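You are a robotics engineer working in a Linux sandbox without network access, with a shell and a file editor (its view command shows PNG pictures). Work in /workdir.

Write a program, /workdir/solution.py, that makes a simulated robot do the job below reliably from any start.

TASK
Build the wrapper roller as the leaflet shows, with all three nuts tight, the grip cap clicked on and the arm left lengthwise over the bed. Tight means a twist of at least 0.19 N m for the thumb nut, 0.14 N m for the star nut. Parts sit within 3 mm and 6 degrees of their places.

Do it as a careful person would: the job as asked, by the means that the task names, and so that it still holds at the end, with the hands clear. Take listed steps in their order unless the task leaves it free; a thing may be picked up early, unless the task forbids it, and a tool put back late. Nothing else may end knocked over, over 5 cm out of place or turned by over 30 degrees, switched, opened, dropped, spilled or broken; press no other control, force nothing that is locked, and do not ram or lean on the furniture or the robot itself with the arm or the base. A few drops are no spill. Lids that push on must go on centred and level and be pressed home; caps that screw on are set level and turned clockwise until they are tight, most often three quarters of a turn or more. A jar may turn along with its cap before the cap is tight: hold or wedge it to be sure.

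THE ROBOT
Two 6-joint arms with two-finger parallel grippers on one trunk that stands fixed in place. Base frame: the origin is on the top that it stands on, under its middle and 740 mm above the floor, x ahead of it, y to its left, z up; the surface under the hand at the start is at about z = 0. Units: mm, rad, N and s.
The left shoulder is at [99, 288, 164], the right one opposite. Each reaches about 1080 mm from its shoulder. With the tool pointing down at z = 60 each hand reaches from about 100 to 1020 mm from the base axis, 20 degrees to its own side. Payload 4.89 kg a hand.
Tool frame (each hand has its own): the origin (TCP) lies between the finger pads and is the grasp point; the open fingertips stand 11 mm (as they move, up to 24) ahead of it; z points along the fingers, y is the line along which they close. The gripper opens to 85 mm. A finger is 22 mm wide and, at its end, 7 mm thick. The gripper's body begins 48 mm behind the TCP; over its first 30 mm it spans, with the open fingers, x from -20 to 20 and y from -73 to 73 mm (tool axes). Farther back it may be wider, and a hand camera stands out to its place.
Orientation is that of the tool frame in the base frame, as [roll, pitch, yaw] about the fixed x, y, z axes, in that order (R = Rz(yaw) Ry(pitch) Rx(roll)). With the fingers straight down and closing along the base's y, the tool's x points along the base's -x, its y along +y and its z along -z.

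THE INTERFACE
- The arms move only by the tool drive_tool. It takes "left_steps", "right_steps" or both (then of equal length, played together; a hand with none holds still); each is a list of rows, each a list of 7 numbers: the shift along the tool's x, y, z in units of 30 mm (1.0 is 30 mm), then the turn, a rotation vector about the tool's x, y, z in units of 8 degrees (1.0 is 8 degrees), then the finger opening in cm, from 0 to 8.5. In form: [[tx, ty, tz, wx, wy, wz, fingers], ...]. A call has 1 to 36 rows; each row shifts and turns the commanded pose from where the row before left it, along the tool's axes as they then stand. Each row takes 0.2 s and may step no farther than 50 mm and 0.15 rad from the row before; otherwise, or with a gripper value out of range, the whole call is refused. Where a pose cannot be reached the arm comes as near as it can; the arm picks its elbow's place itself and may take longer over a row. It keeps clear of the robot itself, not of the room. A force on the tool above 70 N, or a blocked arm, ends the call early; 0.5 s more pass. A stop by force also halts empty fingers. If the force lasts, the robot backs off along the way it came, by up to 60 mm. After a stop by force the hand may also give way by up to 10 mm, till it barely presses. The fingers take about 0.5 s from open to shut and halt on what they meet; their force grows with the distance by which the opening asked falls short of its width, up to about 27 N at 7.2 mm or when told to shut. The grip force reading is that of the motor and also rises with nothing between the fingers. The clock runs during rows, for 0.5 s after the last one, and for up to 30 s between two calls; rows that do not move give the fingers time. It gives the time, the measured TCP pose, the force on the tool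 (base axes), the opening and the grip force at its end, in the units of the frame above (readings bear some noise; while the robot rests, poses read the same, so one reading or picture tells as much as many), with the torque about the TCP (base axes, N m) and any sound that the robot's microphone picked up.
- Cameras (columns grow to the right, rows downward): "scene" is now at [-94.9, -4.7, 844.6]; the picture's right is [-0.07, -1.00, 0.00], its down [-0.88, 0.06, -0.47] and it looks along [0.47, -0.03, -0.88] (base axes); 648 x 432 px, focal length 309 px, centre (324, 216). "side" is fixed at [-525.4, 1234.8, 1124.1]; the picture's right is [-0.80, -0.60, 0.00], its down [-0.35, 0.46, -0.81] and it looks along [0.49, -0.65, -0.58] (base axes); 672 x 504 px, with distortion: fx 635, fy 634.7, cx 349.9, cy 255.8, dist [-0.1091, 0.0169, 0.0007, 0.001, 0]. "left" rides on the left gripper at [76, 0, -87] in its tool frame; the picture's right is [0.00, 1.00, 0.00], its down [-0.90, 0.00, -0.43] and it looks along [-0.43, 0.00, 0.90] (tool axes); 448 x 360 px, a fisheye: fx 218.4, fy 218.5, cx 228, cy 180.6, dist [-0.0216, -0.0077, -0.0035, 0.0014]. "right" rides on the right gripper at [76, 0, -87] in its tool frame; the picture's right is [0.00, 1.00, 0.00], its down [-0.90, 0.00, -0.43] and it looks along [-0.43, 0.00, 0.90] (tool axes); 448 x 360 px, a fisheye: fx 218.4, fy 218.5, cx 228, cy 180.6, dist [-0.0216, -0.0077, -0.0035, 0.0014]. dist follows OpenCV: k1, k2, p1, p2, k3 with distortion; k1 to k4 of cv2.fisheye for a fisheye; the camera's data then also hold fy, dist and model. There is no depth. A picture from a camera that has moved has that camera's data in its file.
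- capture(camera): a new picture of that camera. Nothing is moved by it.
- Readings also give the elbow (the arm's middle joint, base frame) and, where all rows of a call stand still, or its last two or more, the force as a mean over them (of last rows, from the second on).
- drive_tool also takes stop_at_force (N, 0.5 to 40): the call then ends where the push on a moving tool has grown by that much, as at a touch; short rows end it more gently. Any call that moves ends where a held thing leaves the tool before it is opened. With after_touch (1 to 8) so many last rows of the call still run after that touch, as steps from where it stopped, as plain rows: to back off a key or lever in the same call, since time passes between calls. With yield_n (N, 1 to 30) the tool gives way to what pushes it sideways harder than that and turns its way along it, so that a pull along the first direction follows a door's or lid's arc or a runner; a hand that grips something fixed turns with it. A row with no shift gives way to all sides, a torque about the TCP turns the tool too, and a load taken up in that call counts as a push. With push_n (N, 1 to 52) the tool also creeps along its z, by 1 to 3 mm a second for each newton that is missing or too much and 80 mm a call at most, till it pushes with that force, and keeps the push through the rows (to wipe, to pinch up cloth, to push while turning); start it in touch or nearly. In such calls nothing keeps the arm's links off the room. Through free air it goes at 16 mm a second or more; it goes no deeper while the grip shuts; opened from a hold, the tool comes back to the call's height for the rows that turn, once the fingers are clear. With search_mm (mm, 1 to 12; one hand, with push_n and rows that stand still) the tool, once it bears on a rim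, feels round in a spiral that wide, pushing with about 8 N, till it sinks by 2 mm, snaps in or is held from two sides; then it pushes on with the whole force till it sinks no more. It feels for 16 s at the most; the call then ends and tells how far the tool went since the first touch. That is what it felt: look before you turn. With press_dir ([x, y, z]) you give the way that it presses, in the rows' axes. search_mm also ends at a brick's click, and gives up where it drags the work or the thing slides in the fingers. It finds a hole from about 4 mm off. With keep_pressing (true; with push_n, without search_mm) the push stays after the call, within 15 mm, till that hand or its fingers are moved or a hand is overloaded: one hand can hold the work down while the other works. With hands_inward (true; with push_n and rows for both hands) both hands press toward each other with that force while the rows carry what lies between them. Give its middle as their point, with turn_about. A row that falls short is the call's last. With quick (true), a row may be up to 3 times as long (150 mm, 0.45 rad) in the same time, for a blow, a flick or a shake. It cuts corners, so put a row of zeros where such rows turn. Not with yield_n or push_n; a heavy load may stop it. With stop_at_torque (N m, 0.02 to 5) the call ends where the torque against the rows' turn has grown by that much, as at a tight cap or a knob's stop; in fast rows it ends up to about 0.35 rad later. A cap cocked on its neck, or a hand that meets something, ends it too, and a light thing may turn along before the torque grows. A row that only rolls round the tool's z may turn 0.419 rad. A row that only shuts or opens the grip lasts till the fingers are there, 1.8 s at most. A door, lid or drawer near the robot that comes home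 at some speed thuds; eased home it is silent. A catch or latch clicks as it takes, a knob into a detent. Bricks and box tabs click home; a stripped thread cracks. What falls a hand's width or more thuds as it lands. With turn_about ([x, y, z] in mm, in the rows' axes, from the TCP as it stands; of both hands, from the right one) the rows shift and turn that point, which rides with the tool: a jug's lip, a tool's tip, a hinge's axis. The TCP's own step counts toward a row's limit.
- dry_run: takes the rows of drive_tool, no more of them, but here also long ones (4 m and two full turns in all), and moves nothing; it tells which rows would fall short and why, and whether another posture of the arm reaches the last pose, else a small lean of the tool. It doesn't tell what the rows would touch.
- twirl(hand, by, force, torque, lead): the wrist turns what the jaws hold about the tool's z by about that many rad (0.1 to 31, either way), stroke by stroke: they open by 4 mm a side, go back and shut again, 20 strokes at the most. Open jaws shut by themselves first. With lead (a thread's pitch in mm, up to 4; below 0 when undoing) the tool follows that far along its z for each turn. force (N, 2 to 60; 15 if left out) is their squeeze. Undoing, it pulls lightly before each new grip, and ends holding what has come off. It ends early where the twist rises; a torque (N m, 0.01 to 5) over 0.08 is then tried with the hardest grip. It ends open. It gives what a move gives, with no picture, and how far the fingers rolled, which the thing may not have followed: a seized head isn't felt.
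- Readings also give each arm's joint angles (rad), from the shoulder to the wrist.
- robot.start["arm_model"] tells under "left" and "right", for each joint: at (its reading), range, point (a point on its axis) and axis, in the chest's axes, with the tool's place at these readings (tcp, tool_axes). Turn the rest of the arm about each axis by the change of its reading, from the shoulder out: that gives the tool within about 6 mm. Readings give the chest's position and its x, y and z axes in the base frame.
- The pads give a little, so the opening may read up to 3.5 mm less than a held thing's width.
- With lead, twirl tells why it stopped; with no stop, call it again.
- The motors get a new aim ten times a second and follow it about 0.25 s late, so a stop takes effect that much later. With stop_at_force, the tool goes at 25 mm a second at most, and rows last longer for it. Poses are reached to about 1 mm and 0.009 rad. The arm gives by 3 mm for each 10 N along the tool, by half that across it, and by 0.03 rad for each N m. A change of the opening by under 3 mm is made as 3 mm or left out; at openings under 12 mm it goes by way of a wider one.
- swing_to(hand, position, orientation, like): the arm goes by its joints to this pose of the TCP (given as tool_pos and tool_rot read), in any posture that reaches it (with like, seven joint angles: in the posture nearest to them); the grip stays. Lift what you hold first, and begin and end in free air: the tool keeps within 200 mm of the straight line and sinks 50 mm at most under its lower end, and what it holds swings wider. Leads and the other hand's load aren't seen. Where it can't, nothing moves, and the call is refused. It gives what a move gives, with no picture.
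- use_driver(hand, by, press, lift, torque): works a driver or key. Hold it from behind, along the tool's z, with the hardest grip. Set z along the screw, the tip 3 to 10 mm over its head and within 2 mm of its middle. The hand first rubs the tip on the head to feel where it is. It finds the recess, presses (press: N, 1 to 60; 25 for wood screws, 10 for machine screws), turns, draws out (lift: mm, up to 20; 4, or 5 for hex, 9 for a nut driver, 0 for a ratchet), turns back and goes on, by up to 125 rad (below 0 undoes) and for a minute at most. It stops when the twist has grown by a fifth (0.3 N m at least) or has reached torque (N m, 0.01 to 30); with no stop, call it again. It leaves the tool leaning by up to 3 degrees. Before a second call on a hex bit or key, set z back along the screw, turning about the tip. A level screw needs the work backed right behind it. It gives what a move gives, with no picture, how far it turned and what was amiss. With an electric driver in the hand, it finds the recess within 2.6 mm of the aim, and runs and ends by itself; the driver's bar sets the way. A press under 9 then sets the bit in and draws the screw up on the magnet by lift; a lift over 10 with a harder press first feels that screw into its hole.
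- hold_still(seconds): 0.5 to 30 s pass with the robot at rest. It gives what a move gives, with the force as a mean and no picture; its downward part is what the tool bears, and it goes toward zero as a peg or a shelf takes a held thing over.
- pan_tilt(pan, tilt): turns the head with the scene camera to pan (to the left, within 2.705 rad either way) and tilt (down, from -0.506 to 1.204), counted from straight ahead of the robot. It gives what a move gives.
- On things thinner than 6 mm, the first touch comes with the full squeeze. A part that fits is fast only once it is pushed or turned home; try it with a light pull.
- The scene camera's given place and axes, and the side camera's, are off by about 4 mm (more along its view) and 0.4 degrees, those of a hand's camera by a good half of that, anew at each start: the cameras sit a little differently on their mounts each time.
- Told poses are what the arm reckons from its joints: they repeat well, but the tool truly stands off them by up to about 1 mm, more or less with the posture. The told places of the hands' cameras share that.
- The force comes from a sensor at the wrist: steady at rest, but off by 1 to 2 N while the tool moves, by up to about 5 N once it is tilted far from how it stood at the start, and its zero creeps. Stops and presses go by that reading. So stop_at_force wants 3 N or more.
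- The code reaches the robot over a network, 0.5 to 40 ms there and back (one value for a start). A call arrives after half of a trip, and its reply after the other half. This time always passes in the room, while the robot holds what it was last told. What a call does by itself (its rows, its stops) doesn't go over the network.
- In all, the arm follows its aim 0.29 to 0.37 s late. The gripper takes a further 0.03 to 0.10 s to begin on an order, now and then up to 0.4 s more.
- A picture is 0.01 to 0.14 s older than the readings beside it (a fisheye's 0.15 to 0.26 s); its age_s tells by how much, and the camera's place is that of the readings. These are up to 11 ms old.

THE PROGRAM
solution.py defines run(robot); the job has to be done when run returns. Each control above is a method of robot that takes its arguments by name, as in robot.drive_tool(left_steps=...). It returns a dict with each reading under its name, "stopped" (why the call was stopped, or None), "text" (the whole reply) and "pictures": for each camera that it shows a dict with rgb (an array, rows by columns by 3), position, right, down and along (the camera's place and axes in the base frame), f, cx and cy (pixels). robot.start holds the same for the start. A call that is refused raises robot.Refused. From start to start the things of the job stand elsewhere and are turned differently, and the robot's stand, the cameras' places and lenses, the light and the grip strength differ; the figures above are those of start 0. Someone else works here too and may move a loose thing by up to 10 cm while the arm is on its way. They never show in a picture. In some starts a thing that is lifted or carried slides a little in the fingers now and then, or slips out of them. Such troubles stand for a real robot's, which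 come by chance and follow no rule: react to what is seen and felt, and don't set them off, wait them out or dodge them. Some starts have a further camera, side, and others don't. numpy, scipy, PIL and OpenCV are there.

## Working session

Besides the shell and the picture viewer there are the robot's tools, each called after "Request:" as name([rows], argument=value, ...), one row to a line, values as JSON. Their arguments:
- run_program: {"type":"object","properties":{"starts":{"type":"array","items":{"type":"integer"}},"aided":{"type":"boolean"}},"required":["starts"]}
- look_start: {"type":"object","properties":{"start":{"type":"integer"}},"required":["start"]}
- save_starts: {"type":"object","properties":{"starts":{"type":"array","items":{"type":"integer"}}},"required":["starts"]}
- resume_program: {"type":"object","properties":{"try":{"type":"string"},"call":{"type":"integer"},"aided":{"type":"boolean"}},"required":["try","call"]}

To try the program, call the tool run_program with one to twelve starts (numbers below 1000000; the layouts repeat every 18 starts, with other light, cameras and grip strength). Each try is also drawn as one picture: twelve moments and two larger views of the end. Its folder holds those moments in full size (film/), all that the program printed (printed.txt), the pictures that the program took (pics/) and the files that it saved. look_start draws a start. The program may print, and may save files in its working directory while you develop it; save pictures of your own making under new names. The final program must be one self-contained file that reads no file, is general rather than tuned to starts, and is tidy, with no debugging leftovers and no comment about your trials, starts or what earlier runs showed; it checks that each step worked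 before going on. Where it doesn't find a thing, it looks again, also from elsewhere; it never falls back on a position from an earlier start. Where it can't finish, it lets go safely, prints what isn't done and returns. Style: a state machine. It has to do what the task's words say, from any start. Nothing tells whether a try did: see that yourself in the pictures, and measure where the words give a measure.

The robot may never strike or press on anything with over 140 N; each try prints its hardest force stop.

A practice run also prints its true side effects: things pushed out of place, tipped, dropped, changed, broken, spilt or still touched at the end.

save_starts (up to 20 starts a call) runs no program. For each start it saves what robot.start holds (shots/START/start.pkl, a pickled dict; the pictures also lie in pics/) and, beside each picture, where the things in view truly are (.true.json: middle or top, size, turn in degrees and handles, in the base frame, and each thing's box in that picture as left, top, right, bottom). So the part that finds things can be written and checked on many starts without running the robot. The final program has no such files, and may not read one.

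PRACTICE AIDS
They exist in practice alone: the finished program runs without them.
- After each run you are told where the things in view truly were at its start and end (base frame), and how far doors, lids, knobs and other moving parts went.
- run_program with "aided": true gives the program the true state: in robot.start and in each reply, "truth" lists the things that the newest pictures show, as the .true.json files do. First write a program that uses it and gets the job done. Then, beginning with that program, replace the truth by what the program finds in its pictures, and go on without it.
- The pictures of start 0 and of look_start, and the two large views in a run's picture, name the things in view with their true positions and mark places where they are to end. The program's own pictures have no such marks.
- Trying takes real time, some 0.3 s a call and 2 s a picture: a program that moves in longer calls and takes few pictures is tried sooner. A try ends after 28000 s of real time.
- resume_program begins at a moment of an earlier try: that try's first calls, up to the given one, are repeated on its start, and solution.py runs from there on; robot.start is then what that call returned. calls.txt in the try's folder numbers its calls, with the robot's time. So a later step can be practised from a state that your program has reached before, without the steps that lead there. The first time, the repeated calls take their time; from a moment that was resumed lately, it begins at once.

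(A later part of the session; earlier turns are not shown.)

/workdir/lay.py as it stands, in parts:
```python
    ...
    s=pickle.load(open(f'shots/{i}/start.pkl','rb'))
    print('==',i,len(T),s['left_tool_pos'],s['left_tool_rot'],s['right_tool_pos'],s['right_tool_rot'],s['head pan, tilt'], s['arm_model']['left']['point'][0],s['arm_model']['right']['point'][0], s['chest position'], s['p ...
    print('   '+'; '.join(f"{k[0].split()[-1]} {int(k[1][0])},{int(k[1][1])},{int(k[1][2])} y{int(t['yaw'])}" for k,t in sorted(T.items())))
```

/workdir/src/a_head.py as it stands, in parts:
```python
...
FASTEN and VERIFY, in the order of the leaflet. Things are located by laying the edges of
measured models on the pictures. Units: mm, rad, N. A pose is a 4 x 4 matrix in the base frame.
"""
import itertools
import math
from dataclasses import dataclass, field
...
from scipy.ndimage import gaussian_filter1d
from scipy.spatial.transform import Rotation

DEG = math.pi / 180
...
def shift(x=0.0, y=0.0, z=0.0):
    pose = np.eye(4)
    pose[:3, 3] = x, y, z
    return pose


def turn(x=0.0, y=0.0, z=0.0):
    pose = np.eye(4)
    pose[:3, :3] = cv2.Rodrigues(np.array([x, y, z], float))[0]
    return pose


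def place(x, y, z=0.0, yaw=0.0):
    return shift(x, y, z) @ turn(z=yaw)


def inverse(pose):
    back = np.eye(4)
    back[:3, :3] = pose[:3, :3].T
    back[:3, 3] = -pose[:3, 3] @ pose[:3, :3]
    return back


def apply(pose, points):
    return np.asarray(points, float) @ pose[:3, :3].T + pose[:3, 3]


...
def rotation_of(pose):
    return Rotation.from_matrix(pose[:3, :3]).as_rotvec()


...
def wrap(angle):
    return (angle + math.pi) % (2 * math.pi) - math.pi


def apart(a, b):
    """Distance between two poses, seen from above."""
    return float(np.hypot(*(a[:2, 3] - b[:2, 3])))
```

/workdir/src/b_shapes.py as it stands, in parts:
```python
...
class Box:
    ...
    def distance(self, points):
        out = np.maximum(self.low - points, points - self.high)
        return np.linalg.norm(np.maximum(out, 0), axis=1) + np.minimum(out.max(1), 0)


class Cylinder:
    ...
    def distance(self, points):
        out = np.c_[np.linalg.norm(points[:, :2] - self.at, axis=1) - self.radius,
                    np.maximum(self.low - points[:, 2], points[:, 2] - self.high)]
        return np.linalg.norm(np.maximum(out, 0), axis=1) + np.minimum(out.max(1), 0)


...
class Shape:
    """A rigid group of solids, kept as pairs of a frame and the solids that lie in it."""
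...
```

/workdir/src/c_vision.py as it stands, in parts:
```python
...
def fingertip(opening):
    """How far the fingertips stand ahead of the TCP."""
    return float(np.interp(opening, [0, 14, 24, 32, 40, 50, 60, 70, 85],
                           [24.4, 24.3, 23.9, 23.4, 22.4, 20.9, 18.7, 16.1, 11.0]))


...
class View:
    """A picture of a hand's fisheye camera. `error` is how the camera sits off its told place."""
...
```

View /workdir/v/a.png

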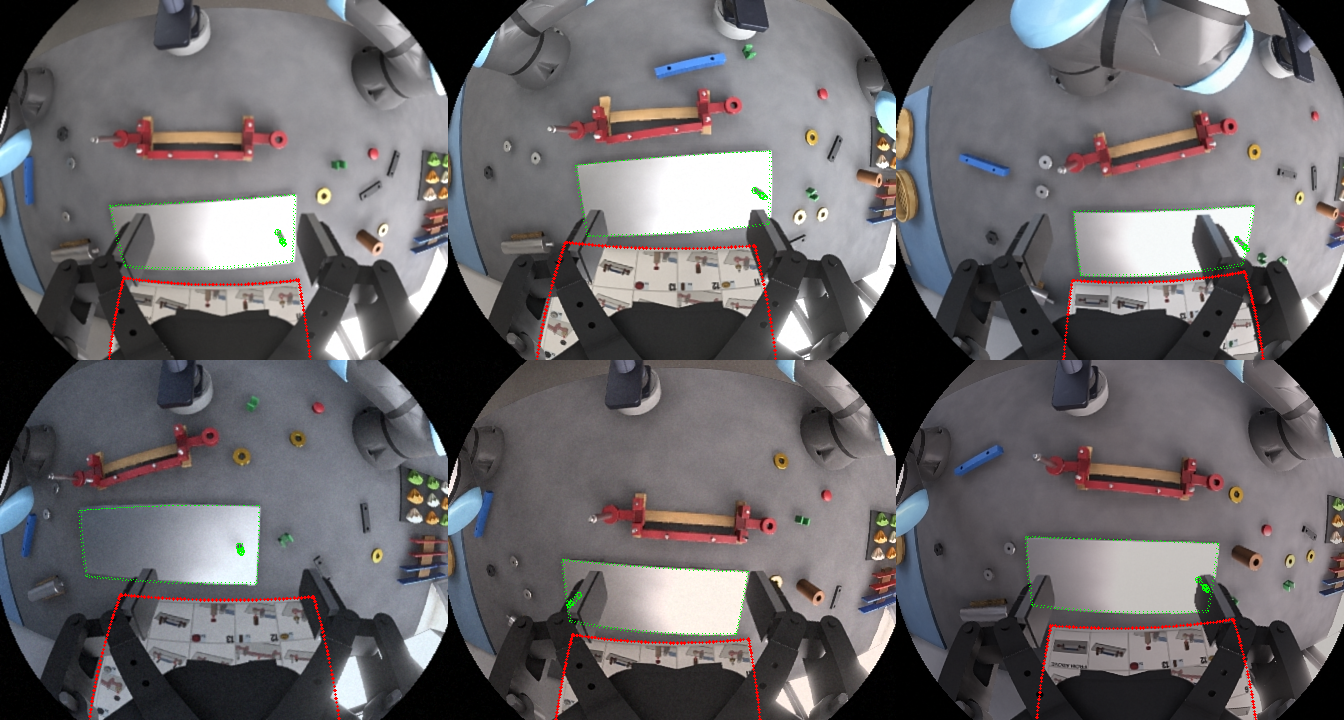

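```bash
cd /workdir && cat > src/d_motion.py <<'E'
# ---------------------------------------------------------------------------------------------
# The arms
# ---------------------------------------------------------------------------------------------

DOWN = np.diag([-1.0, 1.0, -1.0, 1.0])      # fingers down, closing along y, camera toward -x
UPPER_ARM, FOREARM, WRIST_LINK, WRIST_OFFSET, TOOL_LENGTH = 425.0, 392.0, 100.0, 134.0, 242.0
WRIST_RANGE, PAD = 172 * DEG, 11.0
MOST_ROWS, ROW_SHIFT, ROW_TURN = 36, 42.0, 0.135


class Setback(Exception):
    """Something did not go as planned."""


def rod(start, end, radius, margin=0.0):
    """Balls (x, y, z, radius) that fill a rod."""
    count = int(np.linalg.norm(np.subtract(end, start)) / radius) + 2
    return np.c_[np.linspace(start, end, count), np.full(count, radius + margin)]


def moved_balls(pose, balls):
    return np.c_[apply(pose, balls[:, :3]), balls[:, 3]]


@functools.lru_cache(maxsize=None)
def gripper_balls(opening):
    """The gripper with its camera in the tool frame, with the gap that each piece should keep."""
    tip, gap, swing = fingertip(opening), opening / 2, 0.8 * (1 - opening / FULL_OPENING) - 0.13
    knuckle = np.array([0, 30.6 + 31.8 * math.cos(swing), 31.8 * math.sin(swing) - 83.5])
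    rods = [rod((0, -22, -69), (0, 22, -69), 21, 2), rod((0, 0, -108), (0, 0, -150), 39, 5),
            rod((45, 0, -102), (78, 0, -96), 27, 5)]
    for x, y in itertools.product((-1, 1), repeat=2):
        mirror, elbow = np.array([x, y, 1]), np.array([7, gap + 25, tip - 51])
        pieces = [rod((7, gap + 3.8, tip - 4), (7, gap + 3.8, tip - 36), 3.8),
                  [(PAD, gap, tip, 0), (PAD, gap + 7.5, tip, 0)],
                  rod((6, gap + 7, tip - 32), elbow, 6.5, 1.5), rod(elbow, knuckle + [7, 0, 0], 6.5, 2),
                  rod((14, 13, -77), (14, gap + 8, tip - 44.5), 6, 1.5)]
        rods.append(np.vstack(pieces) * np.r_[mirror, 1])
    return np.vstack(rods)


def line(start, goal):
    """The straight way between two poses, as a function from 0..1 to poses."""
    way, about = goal[:3, 3] - start[:3, 3], rotation_of(inverse(start) @ goal)
    return lambda t: shift(*t * way) @ start @ turn(*t * about)


def backed(pose, height):
    """The tool drawn back along its own axis until it has risen by `height`."""
    return pose @ shift(z=height / pose[2, 2])


def rows_needed(leg):
    poses = [leg(t) for t in np.linspace(0, 1, 9)]
    steps = [inverse(a) @ b for a, b in zip(poses, poses[1:])]
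    return 8 * max(max(np.linalg.norm(step[:3, 3]) / ROW_SHIFT, np.linalg.norm(rotation_of(step)) / ROW_TURN)
                   for step in steps)


def eased(leg, speed=1.0):
    """Poses along a leg, one for each row, that start and end gently."""
    needed = rows_needed(leg)
    for count in itertools.count(1):
        ramp = np.minimum(np.arange(count), np.arange(count)[::-1])
        sizes = np.minimum(speed, 0.18 + 0.3 * ramp)
        if sizes.sum() >= needed:
            return [leg(t) for t in np.cumsum(sizes) / sizes.sum()]


def rows_between(poses, opening):
    steps = [inverse(a) @ b for a, b in zip(poses, poses[1:])]
    return [np.r_[step[:3, 3] / 30, rotation_of(step) / (8 * DEG), opening / 10].tolist() for step in steps]


class Hand:
    """One arm with its gripper and camera."""

    def __init__(self, robot, side):
        self.robot, self.side = robot, side
        self.outward = 1 if side == "left" else -1
        self.shoulder = np.add(robot.start["chest position"], robot.start["arm_model"][side]["point"][0])
        self.mount = np.eye(4)                 # how the camera sits off its told place
        self.opening = FULL_OPENING            # as asked; `width` is as read
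        self.read(robot.start)

    def read(self, reply):
        self.pose = shift(*reply[f"{self.side}_tool_pos"])
        self.pose[:3, :3] = Rotation.from_euler("xyz", reply[f"{self.side}_tool_rot"]).as_matrix()
        self.width = reply[f"{self.side}_gripper_width"]
        self.force = np.array(reply[f"{self.side}_ft_force"])
        self.torque = np.array(reply[f"{self.side}_torque"])
        return reply

    # Where the arm can be

    def posture(self, pose):
        """The arm's heading, the wrist's reach along it, and the wrist's three turns."""
        x, y, _ = apply(pose, (0, 0, -TOOL_LENGTH)) - self.shoulder
        reach = math.sqrt(max(x * x + y * y - WRIST_OFFSET ** 2, 0.0))
        heading = wrap(math.atan2(y, x) + self.outward * math.atan2(WRIST_OFFSET, reach))
        wrist = turn(z=-heading) @ pose @ DOWN
        return (heading, reach, math.atan2(wrist[0, 2], wrist[2, 2]), -math.asin(np.clip(wrist[1, 2], -1, 1)),
                math.atan2(wrist[1, 0], wrist[1, 1]))

    def links(self, pose):
        """Balls around the links next to the shoulder and next to the wrist; None if out of reach."""
        heading, reach, pitch, _, roll = self.posture(pose)
        wrist = np.array([reach, -self.outward * WRIST_OFFSET, pose[2, 3] - TOOL_LENGTH * pose[2, 2] - self.shoulder[2]])
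        joint = wrist - WRIST_LINK * np.array([math.cos(pitch), 0, -math.sin(pitch)])
        span = math.hypot(joint[0], joint[2])
        if reach < 95 or not 135 < span < UPPER_ARM + FOREARM - 25 or abs(roll) > WRIST_RANGE or abs(heading) > 2.9:
            return None
        rise = math.atan2(joint[2], joint[0]) + math.acos(
            (UPPER_ARM ** 2 + span ** 2 - FOREARM ** 2) / (2 * UPPER_ARM * span))
        elbow, aside = UPPER_ARM * np.array([math.cos(rise), 0, math.sin(rise)]), wrist * [0, 1, 0]
        frame = place(*self.shoulder, heading)
        inner = [rod((0, 0, -150), (0, 0, 0), 62), rod((0, 0, 0), aside, 58), rod(aside, aside + elbow, 45)]
        outer = [rod(elbow, joint - aside, 45, 15), rod(joint - aside, joint, 48, 15), rod(joint, wrist, 48, 15),
                 rod(wrist, apply(inverse(frame) @ pose, (0, 0, -170)), 45, 10)]
        return moved_balls(frame, np.vstack(inner)), moved_balls(frame, np.vstack(outer))

    def gaps(self, poses, opening, room, load=None):
        """For each pose the gaps between the pieces of the arm, or of its load, and everything else."""
        tool = gripper_balls(round(opening))
        if load is not None:
            tool = np.vstack([tool, np.c_[load, np.zeros(len(load))]])
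        balls, own = [], []
        for pose in poses:
            links = self.links(pose)
            if links is None:
                balls.append(np.zeros((1, 4)))
                own.append(np.array([-1e3]))
                continue
            inner, outer = links
            ends = moved_balls(pose, tool)
            balls.append(np.vstack([ends, outer]))
            to_inner = (cdist(ends[:, :3], inner[:, :3]) - inner[:, 3]).min(1) - ends[:, 3]
            own.append(np.r_[to_inner, np.full(len(outer), np.inf)])
        joined = np.vstack(balls)
        gaps = np.minimum(room.distance(joined[:, :3]) - joined[:, 3], np.concatenate(own))
        return np.split(gaps, np.cumsum([len(some) for some in balls])[:-1])

    def arc(self, start, goal, bend):
        """The way round the shoulder between two poses, drawn in by `bend`; a load stays level."""
        a, b = np.array(self.posture(start)), np.array(self.posture(goal))
        spin = b[0] + b[4] - a[0] - a[4]
        rest = rotation_of(inverse(turn(z=spin) @ start) @ goal)
        chord = (a[1] + b[1]) / 2 * (1 - math.cos((b[0] - a[0]) / 2))

        def at(t):
            heading, reach = (a + t * (b - a))[:2]
            reach = max(reach - 4 * t * (1 - t) * (0 if bend is None else chord + bend), min(a[1], b[1], 220))
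            pose = turn(z=t * spin) @ start @ turn(*t * rest)
            wrist = apply(place(*self.shoulder, heading), (reach, -self.outward * WRIST_OFFSET, 0))
            pose[:2, 3] = wrist[:2] + TOOL_LENGTH * pose[:2, 2]
            pose[2, 3] += t * (goal[2, 3] - start[2, 3])
            return pose
        return at

    def route(self, start, goal, opening, room, load=None):
        """The lowest clear way between two poses: back along the tool, over, and forward again."""
        tool = gripper_balls(round(opening))[:, :3] if load is None else load
        for height in (60, 90) * (apart(start, goal) < 30) + (90, 140, 200, 290):
            up, over = [backed(pose, max(0.0, height - apply(pose, tool)[:, 2].min())) for pose in (start, goal)]
            for bend in (0, None, 90):
                leg = self.arc(up, over, bend)
                poses = [leg(t) for t in np.linspace(0, 1, int(2 * rows_needed(leg)) + 3)]
                least = np.array([gaps.min() for gaps in self.gaps(poses, opening, room, load)])
                if least.min() > max(0.0, min(12.0, least[0] - 2, least[-1] - 2)):
                    return [line(start, up), leg, line(over, goal)]
        return None

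    def can_follow(self, legs):
        """Asks the robot whether the arm can go along these legs from where it stands."""
        counts = np.array([rows_needed(leg) for leg in legs]) + 0.01
        counts = np.ceil(counts * min(0.5, (MOST_ROWS - len(legs)) / counts.sum())).astype(int)
        poses = [leg(t) for leg, count in zip(legs, counts) for t in np.linspace(0, 1, count + 1)[1:]]
        try:
            reply = self.robot.dry_run(**{f"{self.side}_steps": rows_between([self.pose] + poses, self.opening)})
        except self.robot.Refused:
            return False
        return "every row is in reach" in reply["text"]

    # Moves

    def drive(self, poses, settle=2, **options):
        """Takes the tool through poses, a row for each. Returns the last reply."""
        poses = [self.pose] + poses
        rows = rows_between(poses + poses[-1:] * settle, self.opening)
        for first in range(0, len(rows), MOST_ROWS):
            reply = self.read(self.robot.drive_tool(**{f"{self.side}_steps": rows[first:first + MOST_ROWS]}, **options))
            if reply["stopped"]:
                break
        return reply

    def follow(self, legs, speed=1.0):
        poses = [pose for leg in legs if rows_needed(leg) > 0.02 for pose in eased(leg, speed)]
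        if poses:
            reply = self.drive(poses)
            if reply["stopped"] or np.linalg.norm(poses[-1][:3, 3] - self.pose[:3, 3]) > 8:
                raise Setback(f"the {self.side} arm did not get there ({reply['stopped']})")

    def move(self, goal, speed=1.0):
        self.follow([line(self.pose, goal)], speed)

    def travel(self, goal, room, load=None, speed=1.0):
        legs = self.route(self.pose, goal, max(self.opening, self.width), room, load)
        if legs is None:
            raise Setback(f"the {self.side} arm has no clear way")
        self.follow(legs, speed)

    def feel(self, goal, force, step):
        """Goes straight toward a pose in short steps. Returns whether it stopped at a touch."""
        count = max(1, round(np.linalg.norm(goal[:3, 3] - self.pose[:3, 3]) / step))
        leg = line(self.pose, goal)
        return bool(self.drive([leg(t) for t in np.linspace(0, 1, count + 1)[1:]], stop_at_force=force)["stopped"])

    def set_fingers(self, opening):
        self.opening = min(opening, FULL_OPENING)
        self.drive([], settle=3)

    def look(self, hidden=Shape()):
        return View(self.robot.capture(camera=self.side)["pictures"][self.side], self.width, self.mount, hidden)
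E
python3 - <<'E'
s=open('/workdir/src/a_head.py').read()
s=s.replace('import itertools\n','import enum\nimport functools\nimport itertools\n').replace('from scipy.spatial.transform','from scipy.spatial.distance import cdist\nfrom scipy.spatial.transform')
open('/workdir/src/a_head.py','w').write(s)
E
cat runs/005_start0/calls.txt | head -12; grep -h -i -E "stopped|touch|force" runs/005_start0/printed.txt | head -8 | cut -c1-400
```

```text
1 1.6 s drive_tool
2 2.8 s drive_tool
3 4.0 s drive_tool
4 5.2 s drive_tool
5 6.4 s drive_tool
6 7.6 s drive_tool
7 8.8 s drive_tool
8 10.0 s drive_tool
9 11.2 s drive_tool
10 12.4 s drive_tool
11 13.6 s drive_tool
12 14.6 s hold_still
```

```bash
cd /workdir && wc -l src/*.py && tail -12 src/d_motion.py && head -20 src/a_head.py && cat runs/005_start0/printed.txt | cut -c1-300 | head -20
```

```text
   79 src/a_head.py
  231 src/b_shapes.py
  479 src/c_vision.py
  223 src/d_motion.py
 1012 total
    def feel(self, goal, force, step):
        """Goes straight toward a pose in short steps. Returns whether it stopped at a touch."""
        count = max(1, round(np.linalg.norm(goal[:3, 3] - self.pose[:3, 3]) / step))
        leg = line(self.pose, goal)
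        return bool(self.drive([leg(t) for t in np.linspace(0, 1, count + 1)[1:]], stop_at_force=force)["stopped"])

    def set_fingers(self, opening):
        self.opening = min(opening, FULL_OPENING)
        self.drive([], settle=3)

    def look(self, hidden=Shape()):
        return View(self.robot.capture(camera=self.side)["pictures"][self.side], self.width, self.mount, hidden)
"""Builds the wrapper roller with a two-armed robot.

The program is a state machine (class Assembly). It surveys the table with the hand cameras,
calibrates them on the swing arm, and then takes each part through FIND, PICK, CARRY, INSERT,
FASTEN and VERIFY, in the order of the leaflet. Things are located by laying the edges of
measured models on the pictures. Units: mm, rad, N. A pose is a 4 x 4 matrix in the base frame.
"""
import enum
import functools
import itertools
import math
from dataclasses import dataclass, field

import cv2
import numpy as np
from scipy.ndimage import gaussian_filter1d
from scipy.spatial.distance import cdist
from scipy.spatial.transform import Rotation

DEG = math.pi / 180
a 1.6 [399.9, -99.9, 300.0] [3.142, 0.002, 3.14]
-2.2 2.8 [370.1, -84.7, 301.9] [-3.142, 0.001, 3.138]
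+2.2 4.0 [399.4, -101.8, 299.9] [3.142, 0.002, -3.142]
-3 5.2 [368.7, -86.9, 303.1] [-3.14, -0.003, -3.141]
+3 6.4 [398.4, -103.5, 300.0] [3.14, 0.003, -3.14]
-5 7.6 [367.9, -89.0, 305.1] [-3.141, -0.004, -3.14]
+5 8.8 [396.8, -105.5, 300.2] [-3.141, -0.002, -3.14]
-8 10.0 [366.8, -91.2, 308.3] [3.142, 0.0, 3.14]
+8 11.2 [396.0, -107.8, 300.1] [3.142, 0.0, -3.142]
-15 12.4 [365.9, -93.0, 315.0] [-3.14, 0.004, 3.138]
+15 13.6 [394.2, -109.9, 300.0] [3.14, 0.0, 3.14]
farA [287. 132. 121.] [287.4, 131.6, 120.0]
farM [283.  22. 121.] [283.0, 21.5, 120.8]
farB [280. -78. 121.] [280.4, -78.5, 121.0]
tophub [283. 167.  78.] [281.0, 167.6, 78.1]
topfA [281. 114.  78.] [281.7, 113.6, 78.1]
topp1 [279.  64.  78.] [279.7, 63.9, 78.2]
topp2 [277. -16.  78.] [276.5, -16.4, 78.5]
topfB [275. -66.  93.] [274.1, -65.6, 93.5]
toppost [ 273. -119.  152.] [273.1, -119.1, 152.2]
```

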